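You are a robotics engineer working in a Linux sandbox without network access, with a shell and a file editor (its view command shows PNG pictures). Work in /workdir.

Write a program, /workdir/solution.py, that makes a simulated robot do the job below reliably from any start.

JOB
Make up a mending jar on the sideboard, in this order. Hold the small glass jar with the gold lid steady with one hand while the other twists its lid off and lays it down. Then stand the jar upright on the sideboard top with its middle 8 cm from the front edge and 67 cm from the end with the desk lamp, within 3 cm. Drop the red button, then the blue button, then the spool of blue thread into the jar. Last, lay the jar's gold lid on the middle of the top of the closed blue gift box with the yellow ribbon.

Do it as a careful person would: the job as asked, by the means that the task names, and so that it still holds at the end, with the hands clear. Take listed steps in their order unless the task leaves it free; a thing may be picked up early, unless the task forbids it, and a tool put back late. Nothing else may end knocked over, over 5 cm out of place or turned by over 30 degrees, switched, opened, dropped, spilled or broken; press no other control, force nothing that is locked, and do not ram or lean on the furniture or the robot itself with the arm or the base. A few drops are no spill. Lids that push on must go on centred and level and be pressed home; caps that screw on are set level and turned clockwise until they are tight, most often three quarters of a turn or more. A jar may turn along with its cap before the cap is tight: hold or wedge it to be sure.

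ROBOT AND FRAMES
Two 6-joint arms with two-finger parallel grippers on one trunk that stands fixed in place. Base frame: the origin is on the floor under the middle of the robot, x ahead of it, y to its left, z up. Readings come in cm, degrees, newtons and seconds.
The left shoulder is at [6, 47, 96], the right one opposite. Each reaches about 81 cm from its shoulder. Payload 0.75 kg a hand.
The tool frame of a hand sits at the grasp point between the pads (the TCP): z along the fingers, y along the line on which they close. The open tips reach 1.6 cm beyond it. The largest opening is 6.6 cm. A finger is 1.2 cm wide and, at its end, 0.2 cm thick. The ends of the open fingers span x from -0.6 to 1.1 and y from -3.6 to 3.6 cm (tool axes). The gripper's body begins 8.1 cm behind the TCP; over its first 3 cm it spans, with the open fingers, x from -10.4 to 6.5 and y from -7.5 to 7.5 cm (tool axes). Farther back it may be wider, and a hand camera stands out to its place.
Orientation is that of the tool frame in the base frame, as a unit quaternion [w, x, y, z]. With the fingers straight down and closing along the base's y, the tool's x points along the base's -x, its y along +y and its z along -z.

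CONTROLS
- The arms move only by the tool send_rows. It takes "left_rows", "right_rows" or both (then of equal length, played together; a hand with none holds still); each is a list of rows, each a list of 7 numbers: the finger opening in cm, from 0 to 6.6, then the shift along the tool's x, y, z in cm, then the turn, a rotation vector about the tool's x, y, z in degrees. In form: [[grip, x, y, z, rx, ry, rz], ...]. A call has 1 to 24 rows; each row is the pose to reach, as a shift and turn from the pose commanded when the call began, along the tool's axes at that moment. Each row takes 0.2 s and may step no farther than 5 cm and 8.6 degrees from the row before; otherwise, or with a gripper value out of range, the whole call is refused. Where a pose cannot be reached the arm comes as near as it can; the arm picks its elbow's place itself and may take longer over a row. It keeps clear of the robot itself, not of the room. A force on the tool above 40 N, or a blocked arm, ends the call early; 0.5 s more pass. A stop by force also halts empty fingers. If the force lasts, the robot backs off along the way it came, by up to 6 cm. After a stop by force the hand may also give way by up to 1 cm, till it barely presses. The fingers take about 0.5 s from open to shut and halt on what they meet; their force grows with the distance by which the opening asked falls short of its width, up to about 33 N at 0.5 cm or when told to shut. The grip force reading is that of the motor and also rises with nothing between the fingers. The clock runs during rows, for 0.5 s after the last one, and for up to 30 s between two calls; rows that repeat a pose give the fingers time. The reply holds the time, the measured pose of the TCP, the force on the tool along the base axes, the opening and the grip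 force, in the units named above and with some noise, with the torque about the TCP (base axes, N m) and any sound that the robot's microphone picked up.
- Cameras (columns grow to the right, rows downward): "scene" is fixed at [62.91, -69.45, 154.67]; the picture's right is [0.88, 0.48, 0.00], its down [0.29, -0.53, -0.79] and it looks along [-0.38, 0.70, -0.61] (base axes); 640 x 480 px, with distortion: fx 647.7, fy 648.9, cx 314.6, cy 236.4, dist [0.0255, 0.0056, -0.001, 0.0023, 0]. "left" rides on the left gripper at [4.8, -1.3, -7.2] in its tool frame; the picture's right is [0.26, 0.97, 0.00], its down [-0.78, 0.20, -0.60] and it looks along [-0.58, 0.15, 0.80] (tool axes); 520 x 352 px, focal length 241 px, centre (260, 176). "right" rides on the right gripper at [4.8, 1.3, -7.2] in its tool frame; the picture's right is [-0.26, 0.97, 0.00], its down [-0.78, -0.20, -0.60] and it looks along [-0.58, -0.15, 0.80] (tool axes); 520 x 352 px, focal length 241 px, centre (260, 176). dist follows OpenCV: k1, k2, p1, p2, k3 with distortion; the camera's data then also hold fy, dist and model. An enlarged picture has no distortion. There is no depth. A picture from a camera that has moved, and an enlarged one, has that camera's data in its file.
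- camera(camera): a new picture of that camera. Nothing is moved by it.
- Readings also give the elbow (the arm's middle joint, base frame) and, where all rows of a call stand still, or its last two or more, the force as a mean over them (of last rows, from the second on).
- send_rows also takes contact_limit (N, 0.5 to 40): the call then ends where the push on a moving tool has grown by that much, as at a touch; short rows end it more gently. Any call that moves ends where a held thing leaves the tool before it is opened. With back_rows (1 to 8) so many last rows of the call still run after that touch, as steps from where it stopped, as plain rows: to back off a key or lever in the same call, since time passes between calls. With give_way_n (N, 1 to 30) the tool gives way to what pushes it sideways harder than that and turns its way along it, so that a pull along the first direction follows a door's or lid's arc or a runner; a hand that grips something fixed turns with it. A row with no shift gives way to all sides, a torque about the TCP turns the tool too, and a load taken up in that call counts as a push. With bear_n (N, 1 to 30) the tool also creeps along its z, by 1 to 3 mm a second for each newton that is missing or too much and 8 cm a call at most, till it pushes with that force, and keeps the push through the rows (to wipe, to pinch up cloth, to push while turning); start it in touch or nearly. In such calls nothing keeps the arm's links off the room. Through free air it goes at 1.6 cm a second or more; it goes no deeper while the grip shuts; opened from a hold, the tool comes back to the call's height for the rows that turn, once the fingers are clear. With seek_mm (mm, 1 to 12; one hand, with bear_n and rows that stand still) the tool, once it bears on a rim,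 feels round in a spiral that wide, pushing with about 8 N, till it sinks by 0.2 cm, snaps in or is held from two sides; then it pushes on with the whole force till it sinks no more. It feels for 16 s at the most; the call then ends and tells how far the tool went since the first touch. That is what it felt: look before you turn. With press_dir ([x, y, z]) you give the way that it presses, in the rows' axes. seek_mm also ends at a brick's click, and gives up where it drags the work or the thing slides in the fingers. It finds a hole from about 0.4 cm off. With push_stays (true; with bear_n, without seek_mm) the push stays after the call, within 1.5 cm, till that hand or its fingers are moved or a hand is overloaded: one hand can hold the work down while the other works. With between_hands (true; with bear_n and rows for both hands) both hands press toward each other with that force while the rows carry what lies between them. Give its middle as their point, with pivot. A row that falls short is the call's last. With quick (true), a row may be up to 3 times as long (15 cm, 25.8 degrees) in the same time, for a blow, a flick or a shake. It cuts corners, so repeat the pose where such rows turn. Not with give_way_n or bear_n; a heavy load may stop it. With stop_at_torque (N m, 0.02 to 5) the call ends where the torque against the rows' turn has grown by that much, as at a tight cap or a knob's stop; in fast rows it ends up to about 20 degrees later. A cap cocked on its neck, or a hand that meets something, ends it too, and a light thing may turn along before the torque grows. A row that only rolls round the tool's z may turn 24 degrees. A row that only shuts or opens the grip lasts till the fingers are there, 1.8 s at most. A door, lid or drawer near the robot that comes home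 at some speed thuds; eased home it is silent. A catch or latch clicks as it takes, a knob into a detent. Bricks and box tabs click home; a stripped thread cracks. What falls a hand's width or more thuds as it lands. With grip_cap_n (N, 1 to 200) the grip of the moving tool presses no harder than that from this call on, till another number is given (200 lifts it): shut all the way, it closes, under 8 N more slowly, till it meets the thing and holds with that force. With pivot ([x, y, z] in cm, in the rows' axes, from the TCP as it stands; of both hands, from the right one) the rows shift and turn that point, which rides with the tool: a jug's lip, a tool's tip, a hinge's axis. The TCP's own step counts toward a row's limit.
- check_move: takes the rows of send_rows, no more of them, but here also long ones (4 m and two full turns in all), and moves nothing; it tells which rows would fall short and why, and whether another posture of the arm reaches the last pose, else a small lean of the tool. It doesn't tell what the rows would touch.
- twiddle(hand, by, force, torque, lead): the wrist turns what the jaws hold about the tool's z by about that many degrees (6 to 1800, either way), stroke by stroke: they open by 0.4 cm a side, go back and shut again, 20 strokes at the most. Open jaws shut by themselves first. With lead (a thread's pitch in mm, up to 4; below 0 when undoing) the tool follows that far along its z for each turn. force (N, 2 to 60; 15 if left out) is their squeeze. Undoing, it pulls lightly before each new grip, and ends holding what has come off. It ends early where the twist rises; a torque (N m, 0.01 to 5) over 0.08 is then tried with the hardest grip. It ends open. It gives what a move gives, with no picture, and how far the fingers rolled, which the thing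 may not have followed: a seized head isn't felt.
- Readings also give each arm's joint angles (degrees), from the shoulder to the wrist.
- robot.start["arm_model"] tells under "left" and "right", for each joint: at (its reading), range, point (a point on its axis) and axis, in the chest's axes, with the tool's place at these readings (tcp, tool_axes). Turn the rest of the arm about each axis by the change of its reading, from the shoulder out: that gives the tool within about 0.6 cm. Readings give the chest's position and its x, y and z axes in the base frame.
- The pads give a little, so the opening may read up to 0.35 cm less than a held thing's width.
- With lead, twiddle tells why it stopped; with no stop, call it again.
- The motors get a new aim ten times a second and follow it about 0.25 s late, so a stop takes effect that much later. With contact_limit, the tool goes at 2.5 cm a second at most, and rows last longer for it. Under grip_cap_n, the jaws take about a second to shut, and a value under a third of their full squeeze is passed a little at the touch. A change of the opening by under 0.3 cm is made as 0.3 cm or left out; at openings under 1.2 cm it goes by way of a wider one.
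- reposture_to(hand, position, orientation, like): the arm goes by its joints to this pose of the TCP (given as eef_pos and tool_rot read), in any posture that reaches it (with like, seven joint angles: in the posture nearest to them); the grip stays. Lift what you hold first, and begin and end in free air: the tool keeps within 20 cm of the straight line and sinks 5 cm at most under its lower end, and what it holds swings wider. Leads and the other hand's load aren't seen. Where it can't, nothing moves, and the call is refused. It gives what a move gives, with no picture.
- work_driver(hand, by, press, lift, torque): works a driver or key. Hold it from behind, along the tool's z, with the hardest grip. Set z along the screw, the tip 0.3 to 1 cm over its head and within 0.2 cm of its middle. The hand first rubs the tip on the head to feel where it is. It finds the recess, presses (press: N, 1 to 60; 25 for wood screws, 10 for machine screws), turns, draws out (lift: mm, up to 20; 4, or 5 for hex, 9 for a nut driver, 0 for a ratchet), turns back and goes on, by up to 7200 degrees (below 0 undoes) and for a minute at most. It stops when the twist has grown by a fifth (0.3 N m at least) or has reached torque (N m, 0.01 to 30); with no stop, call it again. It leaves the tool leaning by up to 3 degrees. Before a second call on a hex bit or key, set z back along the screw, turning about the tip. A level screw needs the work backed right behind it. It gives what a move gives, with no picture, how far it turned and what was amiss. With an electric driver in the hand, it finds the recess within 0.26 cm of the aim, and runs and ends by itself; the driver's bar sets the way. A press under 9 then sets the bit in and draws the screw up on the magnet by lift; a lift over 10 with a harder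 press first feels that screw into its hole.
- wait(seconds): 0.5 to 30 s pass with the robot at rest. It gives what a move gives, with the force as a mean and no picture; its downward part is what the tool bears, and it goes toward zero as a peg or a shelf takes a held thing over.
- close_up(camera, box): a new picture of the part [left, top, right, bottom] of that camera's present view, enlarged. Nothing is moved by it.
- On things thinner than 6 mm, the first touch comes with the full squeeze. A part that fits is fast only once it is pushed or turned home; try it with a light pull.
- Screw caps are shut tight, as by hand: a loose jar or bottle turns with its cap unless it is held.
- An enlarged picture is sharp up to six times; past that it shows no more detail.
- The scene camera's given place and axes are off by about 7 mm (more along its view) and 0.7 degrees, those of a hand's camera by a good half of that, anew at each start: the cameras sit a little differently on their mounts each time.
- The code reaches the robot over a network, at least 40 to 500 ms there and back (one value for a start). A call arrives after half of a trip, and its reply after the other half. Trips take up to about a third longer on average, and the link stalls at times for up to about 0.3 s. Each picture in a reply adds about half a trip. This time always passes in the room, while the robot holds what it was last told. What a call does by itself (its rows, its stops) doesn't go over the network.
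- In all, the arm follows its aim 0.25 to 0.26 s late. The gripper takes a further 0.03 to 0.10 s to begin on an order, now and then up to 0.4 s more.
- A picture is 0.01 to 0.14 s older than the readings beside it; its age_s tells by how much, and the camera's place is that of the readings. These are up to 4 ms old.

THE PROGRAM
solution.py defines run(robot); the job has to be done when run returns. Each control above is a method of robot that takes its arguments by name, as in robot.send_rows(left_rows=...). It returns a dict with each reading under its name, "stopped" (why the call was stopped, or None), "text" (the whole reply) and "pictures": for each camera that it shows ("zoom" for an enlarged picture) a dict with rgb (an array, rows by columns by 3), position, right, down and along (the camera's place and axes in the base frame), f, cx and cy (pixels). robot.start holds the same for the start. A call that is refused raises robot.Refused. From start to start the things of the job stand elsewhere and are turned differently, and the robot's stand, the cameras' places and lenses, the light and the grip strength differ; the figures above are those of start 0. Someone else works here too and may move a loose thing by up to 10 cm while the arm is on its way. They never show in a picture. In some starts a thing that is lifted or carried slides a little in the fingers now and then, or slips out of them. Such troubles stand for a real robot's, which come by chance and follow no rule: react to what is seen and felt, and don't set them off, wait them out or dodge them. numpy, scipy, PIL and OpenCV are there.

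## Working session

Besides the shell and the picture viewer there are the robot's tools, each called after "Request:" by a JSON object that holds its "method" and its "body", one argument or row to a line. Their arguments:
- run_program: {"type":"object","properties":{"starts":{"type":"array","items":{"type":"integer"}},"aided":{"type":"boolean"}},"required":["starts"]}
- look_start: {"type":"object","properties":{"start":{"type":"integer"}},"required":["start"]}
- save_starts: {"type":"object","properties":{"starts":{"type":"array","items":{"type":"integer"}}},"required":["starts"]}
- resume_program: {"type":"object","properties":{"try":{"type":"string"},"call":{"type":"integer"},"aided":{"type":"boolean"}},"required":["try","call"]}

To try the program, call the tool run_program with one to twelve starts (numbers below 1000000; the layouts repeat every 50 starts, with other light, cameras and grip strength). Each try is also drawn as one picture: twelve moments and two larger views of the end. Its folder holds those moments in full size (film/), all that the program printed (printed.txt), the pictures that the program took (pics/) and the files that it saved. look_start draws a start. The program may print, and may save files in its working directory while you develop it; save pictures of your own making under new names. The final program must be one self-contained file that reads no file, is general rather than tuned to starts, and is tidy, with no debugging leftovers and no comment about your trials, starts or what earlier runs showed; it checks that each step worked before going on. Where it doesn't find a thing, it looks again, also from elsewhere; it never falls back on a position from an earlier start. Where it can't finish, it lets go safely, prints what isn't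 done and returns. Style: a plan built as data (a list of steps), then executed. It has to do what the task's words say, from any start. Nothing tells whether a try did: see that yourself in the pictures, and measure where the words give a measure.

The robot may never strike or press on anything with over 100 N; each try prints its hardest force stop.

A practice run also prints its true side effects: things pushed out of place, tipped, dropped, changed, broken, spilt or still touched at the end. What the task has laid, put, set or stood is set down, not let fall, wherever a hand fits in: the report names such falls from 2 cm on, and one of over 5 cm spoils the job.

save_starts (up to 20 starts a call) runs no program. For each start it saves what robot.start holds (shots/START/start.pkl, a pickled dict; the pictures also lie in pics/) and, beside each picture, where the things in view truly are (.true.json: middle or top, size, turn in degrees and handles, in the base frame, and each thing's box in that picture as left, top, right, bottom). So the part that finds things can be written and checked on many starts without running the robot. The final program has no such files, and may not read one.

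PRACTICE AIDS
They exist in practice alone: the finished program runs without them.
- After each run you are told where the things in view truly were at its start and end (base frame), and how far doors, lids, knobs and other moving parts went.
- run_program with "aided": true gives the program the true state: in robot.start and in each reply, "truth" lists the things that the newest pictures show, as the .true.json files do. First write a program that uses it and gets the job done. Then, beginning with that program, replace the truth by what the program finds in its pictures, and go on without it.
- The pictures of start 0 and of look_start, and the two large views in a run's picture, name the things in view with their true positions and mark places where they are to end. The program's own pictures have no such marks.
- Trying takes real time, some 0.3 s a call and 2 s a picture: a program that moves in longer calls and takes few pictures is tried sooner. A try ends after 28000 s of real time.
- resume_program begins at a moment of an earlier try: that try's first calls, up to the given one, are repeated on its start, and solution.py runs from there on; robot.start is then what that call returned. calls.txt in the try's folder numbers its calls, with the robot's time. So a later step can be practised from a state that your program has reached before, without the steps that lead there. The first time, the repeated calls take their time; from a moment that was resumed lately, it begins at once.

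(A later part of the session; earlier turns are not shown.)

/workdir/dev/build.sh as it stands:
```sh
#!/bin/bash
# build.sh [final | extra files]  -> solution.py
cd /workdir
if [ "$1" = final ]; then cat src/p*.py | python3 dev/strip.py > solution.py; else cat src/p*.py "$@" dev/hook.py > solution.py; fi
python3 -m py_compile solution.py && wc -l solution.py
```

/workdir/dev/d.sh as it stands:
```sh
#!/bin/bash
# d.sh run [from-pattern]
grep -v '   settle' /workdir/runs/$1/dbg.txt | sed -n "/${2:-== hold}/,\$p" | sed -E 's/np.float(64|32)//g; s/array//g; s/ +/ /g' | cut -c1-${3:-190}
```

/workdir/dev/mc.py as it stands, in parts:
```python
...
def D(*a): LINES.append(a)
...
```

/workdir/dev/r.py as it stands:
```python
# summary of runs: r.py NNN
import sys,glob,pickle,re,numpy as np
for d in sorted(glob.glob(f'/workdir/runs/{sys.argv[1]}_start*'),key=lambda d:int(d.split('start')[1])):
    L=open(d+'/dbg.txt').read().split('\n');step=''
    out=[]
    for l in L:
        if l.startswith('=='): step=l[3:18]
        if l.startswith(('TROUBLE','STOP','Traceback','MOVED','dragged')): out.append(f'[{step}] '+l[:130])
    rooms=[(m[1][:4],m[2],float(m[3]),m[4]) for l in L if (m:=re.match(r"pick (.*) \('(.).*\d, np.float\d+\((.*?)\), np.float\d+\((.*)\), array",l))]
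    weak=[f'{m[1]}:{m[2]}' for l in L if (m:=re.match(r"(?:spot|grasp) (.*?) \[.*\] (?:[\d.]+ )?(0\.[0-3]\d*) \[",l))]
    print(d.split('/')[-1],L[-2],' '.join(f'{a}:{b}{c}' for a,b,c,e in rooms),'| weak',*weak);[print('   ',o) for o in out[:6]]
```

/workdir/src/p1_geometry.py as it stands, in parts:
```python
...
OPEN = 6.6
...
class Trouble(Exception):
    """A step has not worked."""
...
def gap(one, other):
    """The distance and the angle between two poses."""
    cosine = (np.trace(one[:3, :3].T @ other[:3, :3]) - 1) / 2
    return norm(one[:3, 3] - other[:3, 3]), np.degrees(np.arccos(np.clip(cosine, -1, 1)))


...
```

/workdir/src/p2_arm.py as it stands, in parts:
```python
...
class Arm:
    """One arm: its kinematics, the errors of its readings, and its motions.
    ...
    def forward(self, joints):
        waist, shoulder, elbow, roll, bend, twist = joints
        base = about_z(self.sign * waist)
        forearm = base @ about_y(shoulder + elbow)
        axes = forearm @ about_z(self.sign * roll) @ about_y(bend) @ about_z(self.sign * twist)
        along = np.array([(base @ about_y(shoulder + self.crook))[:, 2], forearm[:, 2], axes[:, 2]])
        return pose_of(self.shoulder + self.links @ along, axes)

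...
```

```bash
cd /workdir; python3 dev/r.py 026; dev/d.sh 026_start79 | head -12; grep grasp runs/026_start79/dbg.txt | cut -c1-150; cat /tmp/mc0.txt /tmp/mc1.txt | cut -c1-220
```

```text
026_start75 cpu 50 calls 349 red :r1.6 blue:r3.0 clos:l1.8 jar:r1.2 red :l2.0 blue:r1.4 blue:r4.1 spoo:r1.6 lid:r1.6 lid:l1.5 | weak closed jar:0.38
    [drop the blue b] MOVED spool [ 46.93 -11.67  80.  ] [ 40.47 -11.05  80.  ] [([47.4, -11.4], 80.0, 0)]
    [drop the blue b] TROUBLE the spool has been moved 237
026_start79 cpu 36 calls 262 clos:l1.5 jar:r1.4 red :l1.6 blue:r1.5 spoo:r3.2 lid:r2.3 | weak
== hold the jar steady 42
pick closed jar ('left', ([44.28, 8.22, 94.56]), (85.0), 6.6, (1.5), (1.12), ([-1. , 0. , 0.09]))
travel left [37.31 8.22 95.17] 1 1.3 3.0 [ 74. 30. 108. -99. 75. -42.]
spot closed jar [44.61 8.28 92.04] [-0.14 0.05 -0.14] 0.6 [([45.0, 8.0], 92.3, 0)]
spot closed jar [44.63 8.3 92.02] [ 0.02 0.02 -0.02] 0.8 [([45.0, 8.0], 92.3, 0)]
width 5.54 [-0.07 0. 0.07]
lift [0. 0. 2.] [0.36 0.23 0.11 0. ]
grasp closed jar [ 0.21 -0. 0.1 ] 0.1 0.63 [44.71 8.24 93.6 ] [([45.1, 7.9], 93.8, 1)]
release closed jar (([ 39.95, -12.08, 93.35]), (1.6), (0.42), ([-0.86, 0.5 , 0.08]))
travel left [ 39.95 -12.08 93.35] 5 -0.1 0.6 [ 71. 49. 73. -117. 47. -49.]
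grasp closed jar [ 0.01 0. -0.01] 0.1 0.4 [ 40.59 -12.15 90.97] [([40.8, -12.6], 91.1, 0)]
== twist its lid off 64
grasp closed jar [ 0.21 -0.    0.1 ] 0.1 0.63 [44.71  8.24 93.6 ] [([45.1, 7.9], 93.8, 1)]
grasp closed jar [ 0.01  0.   -0.01] 0.1 0.4 [ 40.59 -12.15  90.97] [([40.8, -12.6], 91.1, 0)]
grasp lid [ 0.17 -0.    0.09] 0.7 0.67 [ 40.45 -12.55 100.32] [([40.6, -12.7], 100.3, 0)]
grasp lid [0.02 0.02 0.15] 0.1 0.77 [ 42.53 -30.31  82.08] [([42.8, -30.5], 82.1, 0)]
grasp jar [ 0.25 -0.02 -0.  ] 2.0 0.57 [ 40.3  -12.41  90.26] [([40.7, -12.4], 90.3, 1)]
grasp jar [-0. -0.  0.] 0.1 0.7 [37.08 -5.14 82.23] [([37.4, -5.3], 82.2, 3)]
grasp red button [ 0.03 -0.05 -0.02] 0.0 0.67 [35.13  5.46 82.18] [([35.6, 5.3], 82.1, 0), ([44.5, -23.8], 80.0, 0)]
grasp red button [-0.02  0.01  0.06] 0.0 0.68 [36.71 -4.89 87.46] [([37.1, -5.2], 87.5, 1), ([44.5, -23.8], 80.0, 0)]
grasp blue button [ 0.08  0.04 -0.09] 0.0 0.7 [ 43.83 -23.7   82.02] [([37.2, -5.4], 80.4, 0), ([44.2, -23.9], 81.9, 1)]
grasp blue button [-0.03 -0.01  0.11] 0.0 0.45 [37.07 -4.73 88.04] [([37.2, -5.4], 80.4, 0), ([37.4, -4.9], 88.1, 0)]
grasp spool [ 0.01  0.06 -0.08] 1.2 0.68 [ 32.69 -11.21  81.84] [([33.0, -11.5], 81.8, 1)]
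grasp spool [ 0.01  0.   -0.02] 0.2 0.58 [36.93 -4.87 87.96] [([37.3, -5.1], 87.9, 1)]
grasp lid [ 0.03  0.01 -0.02] 0.1 0.5 [ 42.61 -30.33  82.05] [([42.8, -30.7], 82.1, 1)]
grasp lid [ 0.05 -0.02  0.03] 0.5 0.53 [44.61  8.22 93.94] [([44.9, 8.0], 94.1, 0)]
0 ok [40 13] [[0.2, -25.0], [-4.1, -19.2], [-5.2, -31.8]] clos:l1.6 jar:r1.2 red :r1.4 blue:r1.6 spoo:r2.5 lid:r2.0 21s
1 ok [45 13] [[11.2, -3.7], [-10.6, -6.8], [-5.5, -18.9]] clos:l1.8 jar:r1.1 DRAG:l1.0 red :l0.8 blue:l1.9 spoo:r1.7 lid:r1.6 lid:l1.7 36s
2 ok [50 13] [[-3.7, -25.3], [-1.2, -19.5], [-10.6, -23.2]] clos:l1.8 jar:r1.2 red :r1.8 blue:r1.5 spoo:r5.0 lid:r1.7 lid:l1.8 19s
3 ok [50 13] [[-2.5, -25.7], [0.8, -15.4], [-9.9, -22.9]] clos:l1.8 jar:r1.2 red :r1.6 blue:r0.6 spoo:r4.4 lid:r2.0 lid:l1.8 18s
4 ok [40 18] [[-11.8, -18.4], [-3.0, -31.8], [-11.0, -24.2]] clos:l1.6 jar:r1.2 red :l1.5 blue:r1.7 spoo:l3.7 lid:r1.7 lid:l2.8 28s
5 ok [40 18] [[-0.4, -26.6], [-14.4, -25.7], [-6.0, -30.1]] clos:l1.6 jar:r1.2 red :r1.5 blue:l1.7 spoo:r5.0 lid:r1.7 lid:l2.0 27s
6 ok [45  8] [[0.6, -23.7], [1.8, -16.7], [-10.4, -23.2]] clos:l1.6 jar:r1.2 red :r1.1 blue:r1.3 spoo:r3.6 lid:r1.7 19s
7 ok [50 18] [[-2.7, -25.7], [-1.0, -17.9], [-10.6, -23.4]] clos:l1.6 jar:r1.2 red :r1.6 blue:r1.1 spoo:r5.0 lid:r1.7 lid:l1.8 17s
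8 ok [50  8] [[-14.8, -13.4], [-3.2, -29.5], [-3.1, -35.5]] clos:l1.6 jar:r1.2 red :r1.6 blue:r1.6 spoo:r1.7 lid:r4.0 lid:l1.9 36s
9 ok [50 13] [[0.1, -24.4], [-1.9, -32.5], [-6.1, -24.2]] clos:l1.8 jar:r1.2 red :r1.1 blue:r1.7 spoo:r3.9 lid:r2.2 lid:l1.8 19s
10 ok [45 13] [[-3.2, -24.6], [-1.3, -13.0], [-4.6, -30.2]] blue:r2.1 clos:l1.8 jar:r1.2 red :r1.7 blue:l1.7 spoo:r3.8 lid:r1.6 lid:l1.8 30s
11 ok [40 18] [[-14.3, -18.6], [-4.1, -29.1], [-9.6, -20.4]] clos:l1.6 jar:r1.2 red :l1.6 blue:r3.6 spoo:l1.7 lid:r1.6 lid:l2.8 30s
12 ok [40  8] [[12.6, -4.2], [-2.1, -31.2], [-1.5, -23.5]] clos:l1.6 jar:r1.2 DRAG:l1.6 red :l1.1 blue:r1.6 spoo:r1.8 lid:r2.4 29s
13 ok [50  8] [[-1.6, -16.0], [-1.3, -32.8], [-0.9, -23.2]] clos:l1.6 jar:r1.2 red :r1.3 blue:r1.7 spoo:r1.7 lid:r2.2 lid:l1.8 21s
14 ok [45  8] [[-1.4, -23.2], [-7.5, -21.3], [-2.9, -30.1]] clos:l1.6 jar:r1.2 red :r1.6 blue:r1.7 spoo:r2.9 lid:r2.3 22s
15 ok [50 18] [[-13.7, -13.8], [-13.6, -19.2], [-1.6, -27.9]] clos:l1.8 jar:r1.2 red :l1.7 blue:l1.6 spoo:r2.3 lid:r1.8 lid:l1.6 20s
16 ok [45 13] [[0.4, -13.7], [0.7, -28.3], [-0.9, -19.6]] clos:l1.8 jar:r1.2 red :r0.3 blue:r1.2 spoo:r1.6 lid:r1.8 lid:l1.8 30s
17 ok [40 18] [[-0.9, -12.0], [-1.6, -20.1], [-2.8, -28.7]] red :r1.7 clos:l1.6 jar:r1.2 red :r3.6 blue:r1.5 spoo:r3.6 lid:r1.6 lid:l2.0 35s
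18 ok [40  8] [[15.5, -5.5], [1.4, -31.8], [-12.0, -26.5]] clos:l1.6 jar:r1.2 red :l1.4 blue:r1.6 spoo:r5.0 lid:r2.4 54s
19 ok [45 18] [[-10.8, -8.2], [-11.1, -20.7], [-3.8, -21.7]] clos:l1.6 jar:r1.2 red :l1.6 blue:r2.2 spoo:r2.1 lid:r1.8 lid:l1.8 28s
20 ok [50  8] [[0.8, -19.0], [-2.6, -11.3], [-11.9, -24.3]] blue:r1.7 clos:l1.6 jar:r1.2 red :r1.5 blue:r1.7 spoo:r5.0 lid:r1.7 23s
21 ok [50 13] [[-13.4, -10.9], [-12.7, -28.2], [-1.4, -33.0]] clos:l1.8 jar:r1.2 red :l1.8 blue:r4.6 spoo:r3.0 lid:r2.2 lid:l1.6 22s
22 ok [45 13] [[-4.0, -21.9], [0.6, -15.8], [-13.2, -10.4]] clos:l1.8 jar:r1.2 red :r1.6 blue:r1.1 spoo:l2.4 lid:r1.6 lid:l1.9 28s
23 ok [50 13] [[-13.7, -11.3], [-5.2, -21.5], [-2.5, -27.7]] clos:l1.8 jar:r1.2 red :l1.6 blue:r1.7 spoo:r3.0 lid:r2.2 lid:l1.9 24s
24 ok [50 13] [[-0.6, -20.2], [1.8, -32.8], [-9.8, -23.4]] clos:l1.8 jar:r1.2 red :r1.6 blue:r1.5 spoo:r4.6 lid:r2.2 lid:l1.8 20s
25 ok [45 13] [[-13.7, -10.6], [-12.9, -24.0], [-0.0, -28.2]] clos:l1.8 jar:r1.2 red :l1.7 blue:r4.7 spoo:r1.6 lid:r1.8 lid:l1.8 27s
26 ok [45  8] [[-14.5, -13.7], [-10.4, -24.0], [0.6, -29.5]] clos:l1.6 jar:r1.2 red :l1.6 blue:r3.5 spoo:r1.6 lid:r1.6 21s
27 ok [40 18] [[12.4, -8.1], [0.2, -26.6], [-13.4, -23.5]] clos:l1.8 jar:r1.2 red :l1.1 blue:r1.3 spoo:l3.1 lid:l1.6 21s
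28 ok [45  8] [[-1.2, -11.5], [1.6, -18.7], [-4.4, -31.2]] red :r1.6 clos:l1.6 jar:r1.2 red :l2.2 blue:r1.3 spoo:r2.3 lid:r1.6 24s
29 ok [50 18] [[-14.4, -12.0], [-0.4, -13.4], [-5.1, -29.9]] blue:r1.7 clos:l1.8 jar:r1.2 red :l1.6 blue:r3.9 spoo:r5.0 lid:r1.8 lid:l1.8 24s
30 ok [45 13] [[-0.6, -25.1], [-2.6, -33.2], [-13.6, -11.8]] clos:l1.8 jar:r1.2 red :r1.6 blue:r1.6 spoo:l1.6 lid:r1.6 lid:l1.9 23s
31 ok [40 18] [[-9.8, -3.3], [1.0, -17.7], [-12.8, -21.2]] clos:l1.8 jar:r1.2 red :l1.9 blue:l1.6 spoo:l1.7 lid:l1.8 23s
32 ok [50 13] [[-1.8, -26.1], [-5.8, -32.5], [-10.5, -26.3]] clos:l1.8 jar:r1.2 red :r1.6 blue:r1.7 spoo:r5.0 lid:r1.7 lid:l1.8 21s
33 ok [45 13] [[1.1, -17.5], [-0.4, -25.8], [-6.1, -33.6]] clos:l1.8 jar:r1.2 red :r1.6 blue:r1.5 spoo:r3.5 lid:r1.7 lid:l1.8 22s
34 ok [45 13] [[0.2, -17.6], [-4.9, -24.9], [-10.9, -22.2]] clos:l1.8 jar:r1.2 red :r1.6 blue:r1.6 spoo:r4.3 lid:r2.0 lid:l1.8 23s
35 ok [40 18] [[13.3, -7.4], [0.6, -13.4], [-6.8, -19.9]] blue:l1.5 clos:l1.6 jar:r1.2 red :l1.2 blue:r1.6 spoo:l1.9 lid:r1.6 lid:l2.1 34s
36 ok [50 13] [[-2.6, -23.6], [-5.9, -30.7], [0.6, -33.3]] clos:l1.8 jar:r1.2 red :r1.7 blue:r2.0 spoo:r1.8 lid:r2.2 lid:l1.8 20s
37 ok [45 18] [[-1.6, -10.6], [-14.4, -18.5], [-1.3, -20.3]] red :r1.7 clos:l1.6 jar:r1.2 red :r2.3 blue:r3.1 spoo:r2.0 lid:r1.8 lid:l1.8 33s
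38 ok [40  8] [[12.2, -2.2], [-1.0, -32.3], [-11.2, -19.7]] clos:l1.6 jar:r1.2 DRAG:l1.6 red :l1.1 blue:r1.6 spoo:r2.9 lid:r2.1 28s
39 ok [45 13] [[10.4, -3.9], [-5.1, -32.9], [-0.4, -18.8]] clos:l1.8 jar:r1.2 DRAG:l0.7 red :l1.8 blue:r1.7 spoo:r1.7 lid:r1.6 lid:l1.8 28s
40 ok [40 18] [[10.4, -9.5], [-10.0, -21.8], [-3.0, -27.0]] clos:l1.6 jar:r1.2 red :l0.4 blue:r2.9 spoo:r2.5 lid:r1.6 lid:l2.0 26s
41 ok [40 18] [[10.1, -10.2], [-2.2, -33.2], [-9.9, -20.9]] clos:l1.6 jar:r1.2 DRAG:l1.6 red :l0.8 blue:r1.7 spoo:l1.6 lid:r1.6 lid:l2.0 32s
42 ok [45  8] [[-11.0, -5.1], [-12.7, -26.6], [0.8, -29.7]] clos:l1.6 jar:r1.2 red :r1.6 blue:r4.7 spoo:r1.3 lid:r1.6 20s
43 ok [45 13] [[-2.1, -26.2], [-6.3, -31.9], [-9.1, -23.5]] clos:l1.8 jar:r1.2 red :r1.6 blue:r1.8 spoo:r3.9 lid:r1.9 lid:l1.8 25s
44 ok [45  8] [[1.1, -9.5], [1.0, -17.2], [-12.3, -21.0]] clos:l1.6 jar:r1.2 red :r0.9 blue:r1.3 spoo:r3.4 lid:r1.7 22s
45 ok [50 18] [[-2.0, -10.6], [0.1, -26.2], [-13.5, -17.4]] red :r1.8 clos:l1.6 jar:r1.2 red :r2.0 blue:r1.4 spoo:r1.8 lid:r1.7 lid:l1.8 23s
46 ok [40  8] [[12.5, -4.3], [-1.7, -34.1], [-12.0, -21.1]] clos:l1.6 jar:r1.2 DRAG:l1.6 red :l1.1 blue:r1.7 spoo:r3.4 lid:r1.6 24s
47 ok [40 13] [[-0.7, -25.0], [-13.1, -13.9], [-8.2, -22.7]] clos:l1.6 jar:r1.2 red :r1.6 blue:l1.6 spoo:r3.2 lid:r1.7 22s
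48 ok [40  8] [[11.9, -2.8], [-3.6, -31.6], [-11.6, -23.4]] clos:l1.6 jar:r1.2 DRAG:l1.6 red :l1.1 blue:r1.6 spoo:r4.7 lid:r1.8 23s
49 ok [40  8] [[-13.1, -11.8], [-0.5, -16.6], [-3.0, -29.0]] clos:l1.6 jar:r1.2 red :l1.6 blue:r1.6 spoo:r2.8 lid:r2.4 19s
50 ok [45 13] [[-11.2, -4.9], [0.9, -13.7], [-10.9, -18.3]] blue:r1.6 clos:l1.8 jar:r1.2 red :l2.0 blue:r0.8 spoo:r2.3 lid:r1.6 lid:l1.6 33s
51 ok [50 13] [[-1.8, -14.2], [-0.7, -29.4], [-0.7, -19.1]] red :r0.6 clos:l1.8 jar:r1.2 red :l1.6 blue:r1.6 spoo:r1.8 lid:r2.1 lid:l1.8 20s
52 ok [45 13] [[9.7, -3.8], [0.7, -34.6], [-10.6, -23.8]] clos:l1.8 jar:r1.2 DRAG:l0.8 red :l0.8 blue:r1.3 spoo:r5.0 lid:r2.5 lid:l1.7 24s
60 ok [45  8] [[3.2, -10.0], [-4.6, -23.7], [-4.0, -32.8]] red :r0.1 clos:l1.6 jar:r1.2 red :l2.2 blue:r1.6 spoo:r2.1 lid:r2.9 23s
61 ok [50 13] [[0.1, -14.7], [-4.6, -31.5], [-10.7, -25.5]] red :r1.5 clos:l1.8 jar:r1.2 red :l1.6 blue:r1.5 spoo:r5.0 lid:r2.1 lid:l1.8 23s
62 ok [45  8] [[-6.6, -25.0], [-0.4, -30.4], [-1.4, -24.8]] clos:l1.6 jar:r1.2 red :r1.6 blue:r1.7 spoo:r1.7 lid:r1.8 20s
63 ok [50 13] [[-1.9, -23.0], [-13.4, -16.4], [-6.0, -18.5]] clos:l1.6 jar:r1.2 red :r1.6 blue:r1.8 spoo:r1.7 lid:r2.1 lid:l1.6 22s
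64 ok [45 13] [[-11.8, -23.1], [-6.4, -18.4], [-1.2, -24.8]] clos:l1.8 jar:r1.2 red :r4.7 blue:r1.6 spoo:r1.6 lid:r1.6 lid:l1.7 28s
65 ok [50 13] [[1.6, -10.1], [-14.3, -18.4], [-5.2, -28.1]] red :r0.8 clos:l1.8 jar:r1.2 red :l1.6 blue:r3.5 spoo:r3.9 lid:r2.1 lid:l1.8 23s
66 ok [50 18] [[-0.0, -25.1], [-2.2, -19.7], [-13.7, -30.3]] clos:l1.8 jar:r1.2 red :r1.5 blue:r1.6 spoo:r5.0 lid:r1.8 lid:l1.8 17s
67 ok [45 13] [[-14.9, -8.8], [-0.3, -30.8], [-0.0, -20.2]] clos:l1.8 jar:r1.2 red :l1.7 blue:r1.9 spoo:r1.8 lid:r1.6 lid:l1.8 21s
68 ok [50 13] [[-3.1, -23.5], [-12.1, -17.4], [-12.6, -27.4]] clos:l1.8 jar:r1.2 red :r1.7 blue:r2.4 spoo:r5.0 lid:r2.0 lid:l1.8 35s
69 ok [45 13] [[-14.9, -12.4], [-7.3, -19.2], [-2.0, -21.1]] clos:l1.8 jar:r1.2 red :l1.6 blue:r1.0 spoo:r2.0 lid:r1.6 lid:l1.7 31s
70 ok [40  8] [[11.1, -3.3], [0.5, -31.6], [-10.7, -19.1]] clos:l1.6 jar:r1.2 DRAG:l1.6 red :l1.4 blue:r1.4 spoo:r2.2 lid:r2.4 29s
71 ok [50 18] [[-2.1, -24.9], [-10.6, -21.1], [-14.1, -14.4]] clos:l1.8 jar:r1.2 red :r1.8 blue:r3.0 spoo:l1.6 lid:r1.7 lid:l1.6 20s
72 ok [50  8] [[-10.3, -7.0], [1.7, -11.8], [-11.5, -25.2]] blue:r1.4 clos:l1.6 jar:r1.2 red :r1.6 blue:r1.7 spoo:r5.0 lid:r1.7 22s
73 ok [45 13] [[11.2, -4.8], [0.0, -25.8], [-14.6, -18.7]] clos:l1.8 jar:r1.2 DRAG:l0.8 red :l1.7 blue:r1.3 spoo:r3.3 lid:r2.0 lid:l1.8 35s
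74 ok [45 13] [[11.2, -1.9], [-0.1, -18.3], [-11.2, -19.1]] clos:l1.8 jar:r1.2 DRAG:l1.6 red :l1.5 blue:r1.4 spoo:r3.1 lid:r1.6 lid:l1.6 35s
75 ok [40 13] [[-0.5, -18.0], [-0.6, -27.2], [-8.1, -18.8]] clos:l1.6 jar:r1.2 red :r1.6 blue:r1.6 spoo:r1.6 lid:r1.7 23s
76 ok [50  8] [[-0.5, -20.3], [-12.8, -28.3], [-0.5, -29.2]] clos:l1.6 jar:r1.2 red :r1.4 blue:r4.9 spoo:r1.8 lid:r1.8 19s
77 ok [40 18] [[1.4, -14.9], [0.8, -24.3], [0.6, -32.7]] clos:l1.6 jar:r1.2 red :l1.3 blue:l1.1 spoo:r1.6 lid:r1.7 lid:l2.0 24s
78 ok [40 18] [[-0.7, -24.4], [-13.1, -18.9], [-9.0, -22.7]] clos:l1.6 jar:r1.2 red :l1.7 blue:r1.6 spoo:l2.3 lid:r1.7 lid:l2.0 30s
79 ok [50 13] [[-11.3, -3.6], [-1.6, -32.4], [-5.1, -28.3]] clos:l1.8 jar:r1.2 red :l2.1 blue:r1.6 spoo:r5.0 lid:r2.2 lid:l1.8 19s
80 ok [40 18] [[12.4, -9.8], [1.2, -32.4], [0.4, -22.5]] clos:l1.6 jar:r1.2 red :l0.6 blue:r1.6 spoo:l1.7 lid:r1.7 lid:l2.0 24s
81 ok [45 18] [[-1.6, -11.0], [1.5, -32.7], [-1.2, -19.5]] red :r1.5 clos:l1.6 jar:r1.2 red :r3.8 blue:r1.6 spoo:r1.8 lid:r1.8 lid:l1.8 31s
82 ok [45 13] [[-10.3, -7.2], [-2.0, -19.9], [-2.0, -32.1]] clos:l1.8 jar:r1.2 red :l1.6 blue:r1.6 spoo:r2.9 lid:r1.6 lid:l1.8 23s
83 ok [40 18] [[11.5, -9.2], [-13.0, -20.1], [-0.7, -22.5]] clos:l1.6 jar:r1.2 red :l0.5 blue:r2.1 spoo:l1.6 lid:r1.6 lid:l2.0 29s
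84 ok [40 18] [[14.9, -6.7], [0.7, -19.3], [-3.7, -27.0]] clos:l1.6 jar:r1.2 red :l1.4 blue:r1.5 spoo:r2.9 lid:r1.6 lid:l2.0 26s
85 ok [40 13] [[-0.9, -14.0], [0.1, -26.5], [-13.9, -30.1]] red :r1.6 clos:l1.6 jar:r1.2 red :l1.6 blue:r1.3 spoo:r3.1 lid:r1.8 31s
86 ok [40 18] [[-0.9, -22.6], [-3.5, -33.8], [-14.1, -27.9]] clos:l1.6 jar:r1.2 red :l1.8 blue:r1.6 spoo:l2.7 lid:r1.6 lid:l2.0 29s
87 ok [50 13] [[-1.3, -10.1], [-0.7, -27.5], [-12.8, -21.5]] red :r1.6 clos:l1.8 jar:r1.2 red :l1.6 blue:r1.6 spoo:r5.0 lid:r1.7 lid:l1.8 25s
88 ok [50 18] [[-0.3, -14.6], [-14.1, -25.4], [-8.8, -25.7]] red :r2.5 clos:l1.8 jar:r1.2 red :l1.4 blue:l1.6 spoo:r5.0 lid:r1.8 lid:l1.8 23s
89 ok [50 13] [[-3.9, -10.3], [1.4, -20.1], [-5.6, -19.3]] red :r1.7 clos:l1.6 jar:r1.2 red :l1.6 blue:r1.3 spoo:r1.6 lid:r2.1 lid:l1.8 23s
90 ok [45 13] [[-2.6, -11.0], [-12.1, -17.5], [-0.4, -20.4]] red :r1.8 clos:l1.8 jar:r1.2 red :l1.7 blue:r1.6 spoo:r1.6 lid:r1.6 lid:l1.6 36s
91 ok [40 18] [[-1.5, -13.9], [-11.1, -7.8], [-1.5, -22.1]] clos:l1.6 jar:r1.2 red :l0.8 blue:l1.7 spoo:l2.1 lid:r1.6 lid:l2.0 28s
92 ok [40  8] [[-5.9, -26.3], [-12.0, -20.2], [-0.8, -24.9]] clos:l1.6 jar:r1.2 red :r1.6 blue:r1.8 spoo:r1.7 lid:r1.6 24s
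93 ok [50 18] [[-10.7, -0.8], [-0.7, -14.5], [-5.9, -31.0]] blue:r2.0 clos:l1.8 jar:r1.2 red :l1.6 blue:r3.9 spoo:r5.0 lid:r1.8 lid:l1.8 24s
94 ok [45 13] [[-1.6, -13.0], [-1.9, -30.2], [-5.6, -23.7]] red :r1.6 clos:l1.8 jar:r1.2 red :l1.7 blue:r1.6 spoo:r3.3 lid:r1.9 lid:l1.8 29s
95 ok [40  8] [[0.7, -15.3], [-14.1, -25.1], [-0.5, -31.7]] clos:l1.6 jar:r1.2 red :r0.9 blue:r1.8 spoo:r1.8 lid:r2.1 21s
96 ok [40 18] [[14.2, -9.6], [0.1, -23.8], [-10.3, -19.6]] clos:l1.6 jar:r1.2 red :l1.1 blue:l1.6 spoo:r3.1 lid:r1.7 lid:l2.8 26s
97 ok [50 13] [[0.1, -24.7], [-14.8, -26.8], [-12.4, -21.5]] clos:l1.8 jar:r1.2 red :r1.4 blue:r3.4 spoo:r4.9 lid:r2.0 lid:l1.8 22s
98 ok [40 18] [[-13.4, -20.1], [0.7, -25.4], [-1.5, -20.8]] clos:l1.6 jar:r1.2 red :r1.7 DRAG:l1.2 blue:r1.1 spoo:r1.7 lid:r1.6 lid:l2.0 44s
99 ok [40  8] [[12.6, -3.1], [-2.0, -33.0], [-5.0, -28.4]] clos:l1.6 jar:r1.2 DRAG:l1.6 red :l1.7 blue:r1.7 spoo:r4.5 lid:r2.1 23s
100 ok [45 13] [[-1.0, -10.0], [-1.0, -16.8], [-1.3, -28.0]] red :r1.6 clos:l1.8 jar:r1.2 red :l1.7 blue:r1.5 spoo:r2.3 lid:r1.8 lid:l1.8 29s
101 ok [40  8] [[14.9, -1.9], [-1.6, -15.9], [-13.0, -27.0]] clos:l1.6 jar:r1.2 red :l1.0 blue:r1.6 spoo:r4.1 lid:r1.6 19s
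102 ok [45  8] [[-10.5, -8.4], [-4.2, -32.1], [-1.1, -19.9]] clos:l1.6 jar:r1.2 red :l1.6 blue:r1.7 spoo:r1.6 lid:r1.6 21s
103 ok [45 13] [[-3.3, -24.0], [-10.0, -21.1], [-14.3, -9.9]] clos:l1.8 jar:r1.2 red :r1.6 blue:r2.5 spoo:l3.0 lid:r1.6 lid:l1.8 29s
104 ok [45  8] [[-3.8, -23.7], [-14.6, -15.6], [-4.7, -36.6]] clos:l1.6 jar:r1.2 red :r1.6 blue:r1.7 spoo:r2.0 lid:r1.8 20s
105 ok [40 13] [[-1.2, -22.3], [-0.9, -11.5], [-8.9, -19.9]] blue:r1.5 clos:l1.6 jar:r1.2 red :r1.7 blue:l1.6 spoo:r2.0 lid:r1.7 32s
106 ok [40 13] [[0.9, -20.1], [-12.1, -20.7], [-5.8, -29.9]] clos:l1.6 jar:r1.2 red :r1.7 blue:r2.8 spoo:r3.5 lid:r1.8 22s
107 ok [50 13] [[-5.9, -25.4], [-5.6, -32.5], [-14.5, -24.9]] clos:l1.8 jar:r1.2 red :r1.9 blue:r1.6 spoo:r5.0 lid:r1.7 lid:l1.8 18s
108 ok [45 13] [[0.0, -21.3], [-5.6, -29.1], [-9.7, -20.7]] clos:l1.8 jar:r1.2 red :r1.8 blue:r1.7 spoo:r2.4 lid:r1.8 lid:l1.8 22s
109 ok [50  8] [[-2.9, -9.6], [0.7, -30.6], [-12.9, -27.6]] red :r1.7 clos:l1.6 jar:r1.2 red :r1.7 blue:r1.5 spoo:r5.0 lid:r2.1 lid:l1.8 22s
110 ok [50 13] [[-10.0, -2.3], [-1.7, -26.6], [-8.2, -19.3]] clos:l1.6 jar:r1.2 red :l1.6 blue:r1.8 spoo:r1.7 lid:r2.1 lid:l1.6 18s
111 ok [45 13] [[-1.3, -15.3], [-5.9, -20.9], [-12.4, -22.9]] clos:l1.8 jar:r1.2 red :r0.8 blue:r1.6 spoo:r5.0 lid:r1.8 lid:l1.8 22s
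112 ok [45  3] [[2.3, -10.9], [-0.2, -16.8], [-5.9, -29.1]] red :r0.1 clos:l1.6 jar:r1.1 red :r1.7 blue:r1.6 spoo:r3.3 lid:r3.7 21s
113 ok [45  8] [[1.2, -16.9], [-2.2, -12.5], [-11.3, -27.0]] blue:r1.6 clos:l1.6 jar:r1.2 red :r1.3 blue:l2.2 spoo:r5.0 lid:r1.7 25s
```

```bash
cd /workdir && grep -c ok /tmp/mc0.txt /tmp/mc1.txt; grep -h FAIL /tmp/mc?.txt; pkill -f mc.py; cat > dev/x_slip.py <<'E'

# dev: loosen the fingers once for each name in SLIP_NAMES, somewhere on a carry
_plain_send = Arm.send
_slip = {}
def _send(self, aims):
    if not _slip:
        _slip.update(rng=np.random.default_rng(SLIP_SEED + int(abs(self.robot.start['left_eef_pos'][0] * 1000 + self.robot.start['right_eef_pos'][1] * 100))), todo=list(SLIP_NAMES))
    rng = _slip['rng']
    way = gap(self.forward(self.aim), self.forward(aims[-1]))[0]
    rising = self.forward(aims[-1])[2, 3] - self.forward(self.aim)[2, 3] > 1.5 and way < 5
    if self.holds in _slip['todo'] and not (self.other.holds == self.holds) and (rising and rng.random() < P_LIFT or way > 5 and len(aims) > 4 and rng.random() < P_CARRY):
        _slip['todo'].remove(self.holds)
        k = int(rng.integers(1, len(aims))) if not rising else len(aims) - 1
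        aims = aims[:k + 2]; aims = aims + [aims[-1]] * (k + 6 - len(aims))
        real, wide = self.robot, min(self.width + 0.55, OPEN)
        class P:
            def __getattr__(s, n): return getattr(real, n)
            def send_rows(s, **kw):
                for rows in kw.values():
                    for row in rows[k:k + 3]: row[0] = wide
                return real.send_rows(**kw)
        D('INJECT', self.holds, self.side, 'lift' if rising else 'carry', self.forward(aims[k])[:3, 3])
        self.robot = P()
        try: _plain_send(self, aims[-24:] if len(aims) <= 24 else aims[:24])
        finally: self.robot = real
        raise Trouble('injected stop')
    _plain_send(self, aims)
Arm.send = _send
E
cat > dev/x_a.py <<'E'

SLIP_SEED, SLIP_NAMES, P_LIFT, P_CARRY = 1, ("red button", "blue button", "spool", "lid"), 0.3, 0.8
E
sed -i "s/'MOVED','dragged'/'MOVED','dragged','INJECT','recognise'/; s/out\[:6\]/out[:int(sys.argv[2]) if len(sys.argv)>2 else 6]/" dev/r.py
dev/build.sh dev/x_a.py dev/x_slip.py
```

```text
/tmp/mc0.txt:55
/tmp/mc1.txt:55
1955 solution.py
```

Request:
{"method": "run_program", "body": {
  "starts": [100,104,110,111],
  "aided": true
}}

```text
start 100: the program ran to its end; ended at 877 s after 454 calls; force stops 0; side effects: none; picture: runs/027_start100/film.png
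truly, at the start (base frame, cm): small honey jar middle [50.0, 13.0, 95.5], turned -90.0 degrees; sideboard top top [54.8, -4.0, 80.0], turned -90.0 degrees; coat button middle [35.6, -0.2, 80.2], turned 148.0 degrees; jar small top [50.0, 13.0, 92.7], turned -90.0 degrees; coat button middle [41.6, -7.3, 80.2], turned 0.0 degrees; thread spool middle [45.6, -16.4, 82.1], turned 152.0 degrees; small honey jar lid middle [50.0, 13.0, 98.2], turned -90.0 degrees; gift box lid middle [50.0, 13.0, 89.7], turned -90.0 degrees; fifty pence till key middle [46.0, -46.4, 93.4], slid to -0.0 (shut 0.0, open 0.4); one pound fifty till key middle [46.0, -52.0, 93.4], slid to -0.0 (shut 0.0, open 0.4); twenty pence till key middle [46.0, -40.8, 93.4], slid to -0.0 (shut 0.0, open 0.4); clear till key middle [46.0, -57.6, 93.4], slid to -0.0 (shut 0.0, open 0.4); cash till key middle [46.0, -63.2, 93.4], slid to -0.0 (shut 0.0, open 0.4); shop till middle [53.0, -52.0, 90.2], turned -90.0 degrees; till drawer middle [47.6, -52.0, 83.2], slid to 0.0 (shut 0.0, open 15.0); gift box middle [50.0, 13.0, 84.8], turned -90.0 degrees
truly, at the end (base frame, cm): small honey jar middle [42.6, -0.2, 83.2], turned -74.0 degrees; sideboard top top [54.8, -4.0, 80.0], turned -90.0 degrees; jar small top [42.6, -0.2, 80.4], turned -74.0 degrees; coat button middle [42.9, 0.0, 81.1], turned 2.0 degrees; thread spool middle [42.9, -0.2, 83.5], turned 175.0 degrees; small honey jar lid middle [50.2, 12.7, 92.9], turned 154.0 degrees; gift box lid middle [50.1, 12.9, 89.7], turned -90.0 degrees; twenty pence till key middle [46.0, -40.8, 93.4], slid to -0.0 (shut 0.0, open 0.4); fifty pence till key middle [46.0, -46.4, 93.4], slid to -0.0 (shut 0.0, open 0.4); one pound fifty till key middle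 [46.0, -52.0, 93.4], slid to -0.0 (shut 0.0, open 0.4); coin middle [39.0, -28.0, 80.1], turned -90.0 degrees; coin middle [39.0, -20.0, 80.1], turned -90.0 degrees; coin middle [41.0, -24.0, 80.1], turned -90.0 degrees; clear till key middle [46.0, -57.6, 93.4], slid to -0.0 (shut 0.0, open 0.4)
truly, parts that move: fifty pence till key slides from 0 (shut) to 4 (open) mm: -0 at the start, -0 to -0 on the way, -0 at the end; one pound fifty till key slides from 0 (shut) to 4 (open) mm: -0 at the start, -0 to -0 on the way, -0 at the end; twenty pence till key slides from 0 (shut) to 4 (open) mm: -0 at the start, -0 to -0 on the way, -0 at the end; clear till key slides from 0 (shut) to 4 (open) mm: -0 at the start, -0 to -0 on the way, -0 at the end; cash till key slides from 0 (shut) to 4 (open) mm: -0 at the start, -0 to -0 on the way, -0 at the end; till drawer slides from 0 (shut) to 150 (open) mm: 0 at the start, 0 to 0 on the way, 0 at the end; desk lamp switch slides from 0 (shut) to 2 (open) mm: -0 at the start, -0 to -0 on the way, -0 at the end; cash box key turns from 0 (shut) to 90 (open) degrees: 0 at the start, 0 to 0 on the way, 0 at the end
lay the lid down: the lid has slipped out of the fingers
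lay the lid down: the closed jar has slid in the fingers
stand the jar on its spot: the jar is not where it was
drop the red button into the jar: the red button has slipped out of the fingers
drop the blue button into the jar: the blue button has slipped out of the fingers
drop the spool into the jar: the spool has slipped out of the fingers

start 104: the program ran to its end; ended at 738 s after 364 calls; force stops 0; side effects: none; picture: runs/027_start104/film.png
truly, at the start (base frame, cm): small honey jar middle [45.0, 13.0, 95.5], turned -90.0 degrees; sideboard top top [49.8, -4.0, 80.0], turned -90.0 degrees; coat button middle [31.3, 3.2, 80.2], turned -173.0 degrees; jar small top [45.0, 13.0, 92.7], turned -90.0 degrees; coat button middle [39.9, -15.9, 80.2], turned 98.0 degrees; thread spool middle [33.3, -11.3, 82.1], turned 11.0 degrees; small honey jar lid middle [45.0, 13.0, 98.2], turned -90.0 degrees; gift box lid middle [45.0, 13.0, 89.7], turned -90.0 degrees; fifty pence till key middle [41.0, -46.4, 93.4], slid to -0.0 (shut 0.0, open 0.4); one pound fifty till key middle [41.0, -52.0, 93.4], slid to -0.0 (shut 0.0, open 0.4); twenty pence till key middle [41.0, -40.8, 93.4], slid to -0.0 (shut 0.0, open 0.4); clear till key middle [41.0, -57.6, 93.4], slid to -0.0 (shut 0.0, open 0.4); shop till middle [48.0, -52.0, 90.2], turned -90.0 degrees; till drawer middle [42.6, -52.0, 83.2], slid to 0.0 (shut 0.0, open 15.0); gift box middle [45.0, 13.0, 84.8], turned -90.0 degrees; coin middle [34.0, -28.0, 80.1], turned -90.0 degrees
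truly, at the end (base frame, cm): small honey jar middle [37.0, -1.4, 83.2], turned -121.0 degrees; sideboard top top [49.8, -4.0, 80.0], turned -90.0 degrees; jar small top [37.0, -1.4, 80.4], turned -121.0 degrees; coat button middle [36.2, -1.0, 81.1], turned 150.0 degrees; thread spool middle [37.0, -1.6, 83.5], turned 172.0 degrees; gift box lid middle [45.0, 13.0, 89.7], turned -90.0 degrees; twenty pence till key middle [41.0, -40.8, 93.4], slid to -0.0 (shut 0.0, open 0.4); fifty pence till key middle [41.0, -46.4, 93.4], slid to -0.0 (shut 0.0, open 0.4); one pound fifty till key middle [41.0, -52.0, 93.4], slid to -0.0 (shut 0.0, open 0.4); coin middle [34.0, -28.0, 80.1], turned -90.0 degrees; coin middle [36.0, -24.0, 80.1], turned -90.0 degrees; coin middle [34.0, -20.0, 80.1], turned -90.0 degrees; coin middle [36.0, -16.0, 80.1], turned -90.0 degrees
truly, parts that move: fifty pence till key slides from 0 (shut) to 4 (open) mm: -0 at the start, -0 to -0 on the way, -0 at the end; one pound fifty till key slides from 0 (shut) to 4 (open) mm: -0 at the start, -0 to -0 on the way, -0 at the end; twenty pence till key slides from 0 (shut) to 4 (open) mm: -0 at the start, -0 to -0 on the way, -0 at the end; clear till key slides from 0 (shut) to 4 (open) mm: -0 at the start, -0 to -0 on the way, -0 at the end; till drawer slides from 0 (shut) to 150 (open) mm: 0 at the start, 0 to 0 on the way, 0 at the end; desk lamp switch slides from 0 (shut) to 2 (open) mm: -0 at the start, -0 to -0 on the way, -0 at the end; cash box lid turns from 0 (shut) to 105 (open) degrees: -0 at the start, -0 to -0 on the way, -0 at the end; cash box key turns from 0 (shut) to 90 (open) degrees: 0 at the start, 0 to 0 on the way, 0 at the end
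lay the lid down: the lid has slipped out of the fingers
drop the red button into the jar: the red button has slipped out of the fingers
drop the blue button into the jar: the blue button has slipped out of the fingers
drop the spool into the jar: the spool has slipped out of the fingers
lay the lid on the gift box: the lid is not where it was
lay the lid on the gift box: no hand can get at the lid
lay the lid on the gift box: no hand can get at the lid
lay the lid on the gift box: no hand can get at the lid
lay the lid on the gift box: no hand can get at the lid
Not done: lay the lid on the gift box; draw the hands clear

start 110: the program ran to its end; ended at 699 s after 337 calls; force stops 0; side effects: jar small/cap on the floor; picture: runs/027_start110/film.png
truly, at the start (base frame, cm): small honey jar middle [40.0, 18.0, 95.5], turned -90.0 degrees; sideboard top top [44.8, 1.0, 80.0], turned -90.0 degrees; coat button middle [37.8, -1.9, 80.2], turned 127.0 degrees; jar small top [40.0, 18.0, 92.7], turned -90.0 degrees; coat button middle [25.5, 1.1, 80.2], turned 75.0 degrees; thread spool middle [38.4, -9.4, 82.1], turned 136.0 degrees; small honey jar lid middle [40.0, 18.0, 98.2], turned -90.0 degrees; gift box lid middle [40.0, 18.0, 89.7], turned -90.0 degrees; one pound fifty till key middle [36.0, -47.0, 93.4], slid to -0.0 (shut 0.0, open 0.4); clear till key middle [36.0, -52.6, 93.4], slid to -0.0 (shut 0.0, open 0.4); fifty pence till key middle [36.0, -41.4, 93.4], slid to -0.0 (shut 0.0, open 0.4); cash till key middle [36.0, -58.2, 93.4], slid to -0.0 (shut 0.0, open 0.4); twenty pence till key middle [36.0, -35.8, 93.4], slid to -0.0 (shut 0.0, open 0.4); shop till middle [43.0, -47.0, 90.2], turned -90.0 degrees; till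 drawer middle [37.6, -47.0, 83.2], slid to 0.0 (shut 0.0, open 15.0); gift box middle [40.0, 18.0, 84.8], turned -90.0 degrees
truly, at the end (base frame, cm): small honey jar middle [32.0, 3.7, 83.2], turned -100.0 degrees; sideboard top top [44.8, 1.0, 80.0], turned -90.0 degrees; coat button middle [32.1, 4.5, 80.6], turned 79.0 degrees; jar small top [32.0, 3.7, 80.4], turned -100.0 degrees; coat button middle [32.0, 4.3, 81.1], turned 85.0 degrees; thread spool middle [31.9, 3.2, 83.5], turned 145.0 degrees; gift box lid middle [40.0, 18.0, 89.7], turned -90.0 degrees; twenty pence till key middle [36.0, -35.8, 93.4], slid to -0.0 (shut 0.0, open 0.4); fifty pence till key middle [36.0, -41.4, 93.4], slid to -0.0 (shut 0.0, open 0.4); one pound fifty till key middle [36.0, -47.0, 93.4], slid to -0.0 (shut 0.0, open 0.4); clear till key middle [36.0, -52.6, 93.4], slid to -0.0 (shut 0.0, open 0.4); coin middle [29.0, -23.0, 80.1], turned -90.0 degrees; coin middle [31.0, -19.0, 80.1], turned -90.0 degrees; till drawer middle [37.6, -47.0, 83.2], slid to 0.0 (shut 0.0, open 15.0); coin middle [29.0, -15.0, 80.1], turned -90.0 degrees; shop till middle [43.0, -47.0, 90.2], turned -90.0 degrees
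truly, parts that move: one pound fifty till key slides from 0 (shut) to 4 (open) mm: -0 at the start, -0 to -0 on the way, -0 at the end; clear till key slides from 0 (shut) to 4 (open) mm: -0 at the start, -0 to -0 on the way, -0 at the end; fifty pence till key slides from 0 (shut) to 4 (open) mm: -0 at the start, -0 to -0 on the way, -0 at the end; cash till key slides from 0 (shut) to 4 (open) mm: -0 at the start, -0 to -0 on the way, -0 at the end; twenty pence till key slides from 0 (shut) to 4 (open) mm: -0 at the start, -0 to -0 on the way, -0 at the end; till drawer slides from 0 (shut) to 150 (open) mm: 0 at the start, 0 to 0 on the way, 0 at the end; cash box key turns from 0 (shut) to 90 (open) degrees: 0 at the start, 0 to 0 on the way, 0 at the end; cash box lid turns from 0 (shut) to 105 (open) degrees: -0 at the start, -0 to -0 on the way, -0 at the end
lay the lid down: the lid has slipped out of the fingers
drop the red button into the jar: the red button has slipped out of the fingers
drop the blue button into the jar: the blue button has slipped out of the fingers
lay the lid on the gift box: no hand can get at the lid
lay the lid on the gift box: no hand can get at the lid
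lay the lid on the gift box: no hand can get at the lid
lay the lid on the gift box: no hand can get at the lid
lay the lid on the gift box: no hand can get at the lid
Not done: lay the lid on the gift box; draw the hands clear

start 111: the program ran to its end; ended at 664 s after 315 calls; force stops 0; side effects: jar small/cap on the floor; picture: runs/027_start111/film.png
truly, at the start (base frame, cm): small honey jar middle [45.0, 13.0, 95.5], turned -90.0 degrees; sideboard top top [49.8, -4.0, 80.0], turned -90.0 degrees; coat button middle [42.9, -12.1, 80.2], turned 44.0 degrees; jar small top [45.0, 13.0, 92.7], turned -90.0 degrees; coat button middle [33.6, -8.9, 80.2], turned 164.0 degrees; thread spool middle [43.2, -19.1, 82.1], turned 133.0 degrees; small honey jar lid middle [45.0, 13.0, 98.2], turned -90.0 degrees; gift box lid middle [45.0, 13.0, 89.7], turned -90.0 degrees; gift box middle [45.0, 13.0, 84.8], turned -90.0 degrees; coin middle [36.0, -16.0, 80.1], turned -90.0 degrees; coin middle [34.0, -20.0, 80.1], turned -90.0 degrees; cash box key middle [48.9, -13.1, 83.6], turned to 0.0 degrees (shut 0.0, open 90.0); coin middle [36.0, -24.0, 80.1], turned -90.0 degrees; twenty pence till key middle [41.0, -40.8, 93.4], slid to -0.0 (shut 0.0, open 0.4); coin middle [34.0, -28.0, 80.1], turned -90.0 degrees; cash box lid middle [57.7, -13.0, 87.6], turned to -0.0 degrees (shut 0.0, open 105.0)
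truly, at the end (base frame, cm): small honey jar middle [37.0, -1.2, 83.2], turned -61.0 degrees; sideboard top top [49.8, -4.0, 80.0], turned -90.0 degrees; coat button middle [37.2, -1.5, 80.6], turned 83.0 degrees; jar small top [37.0, -1.2, 80.4], turned -61.0 degrees; coat button middle [36.9, -1.4, 81.1], turned 170.0 degrees; thread spool middle [37.2, -1.2, 83.5], turned 73.0 degrees; gift box lid middle [45.0, 13.0, 89.7], turned -90.0 degrees; twenty pence till key middle [41.0, -40.8, 93.4], slid to -0.0 (shut 0.0, open 0.4); fifty pence till key middle [41.0, -46.4, 93.4], slid to -0.0 (shut 0.0, open 0.4); one pound fifty till key middle [41.0, -52.0, 93.4], slid to -0.0 (shut 0.0, open 0.4); coin middle [34.0, -28.0, 80.1], turned -90.0 degrees; coin middle [36.0, -24.0, 80.1], turned -90.0 degrees; coin middle [34.0, -20.0, 80.1], turned -90.0 degrees; clear till key middle [41.0, -57.6, 93.4], slid to -0.0 (shut 0.0, open 0.4); coin middle [36.0, -16.0, 80.1], turned -90.0 degrees; cash till key middle [41.0, -63.2, 93.4], slid to -0.0 (shut 0.0, open 0.4)
truly, parts that move: cash box key turns from 0 (shut) to 90 (open) degrees: 0 at the start, 0 to 0.1 on the way, 0.1 at the end; twenty pence till key slides from 0 (shut) to 4 (open) mm: -0 at the start, -0 to -0 on the way, -0 at the end; cash box lid turns from 0 (shut) to 105 (open) degrees: -0 at the start, -0 to -0 on the way, -0 at the end; fifty pence till key slides from 0 (shut) to 4 (open) mm: -0 at the start, -0 to -0 on the way, -0 at the end; one pound fifty till key slides from 0 (shut) to 4 (open) mm: -0 at the start, -0 to -0 on the way, -0 at the end; clear till key slides from 0 (shut) to 4 (open) mm: -0 at the start, -0 to -0 on the way, -0 at the end; desk lamp switch slides from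 0 (shut) to 2 (open) mm: -0 at the start, -0 to -0 on the way, -0 at the end; top sideboard drawer slides from 0 (shut) to 308 (open) mm: 0 at the start, 0 to 0 on the way, 0 at the end
lay the lid down: the lid has slipped out of the fingers
drop the red button into the jar: the red button has been moved
drop the red button into the jar: the red button has slipped out of the fingers
drop the blue button into the jar: the blue button has slipped out of the fingers
drop the spool into the jar: the spool has slipped out of the fingers
lay the lid on the gift box: no hand can get at the lid
lay the lid on the gift box: no hand can get at the lid
lay the lid on the gift box: no hand can get at the lid
lay the lid on the gift box: no hand can get at the lid
lay the lid on the gift box: no hand can get at the lid
Not done: lay the lid on the gift box; draw the hands clear
```

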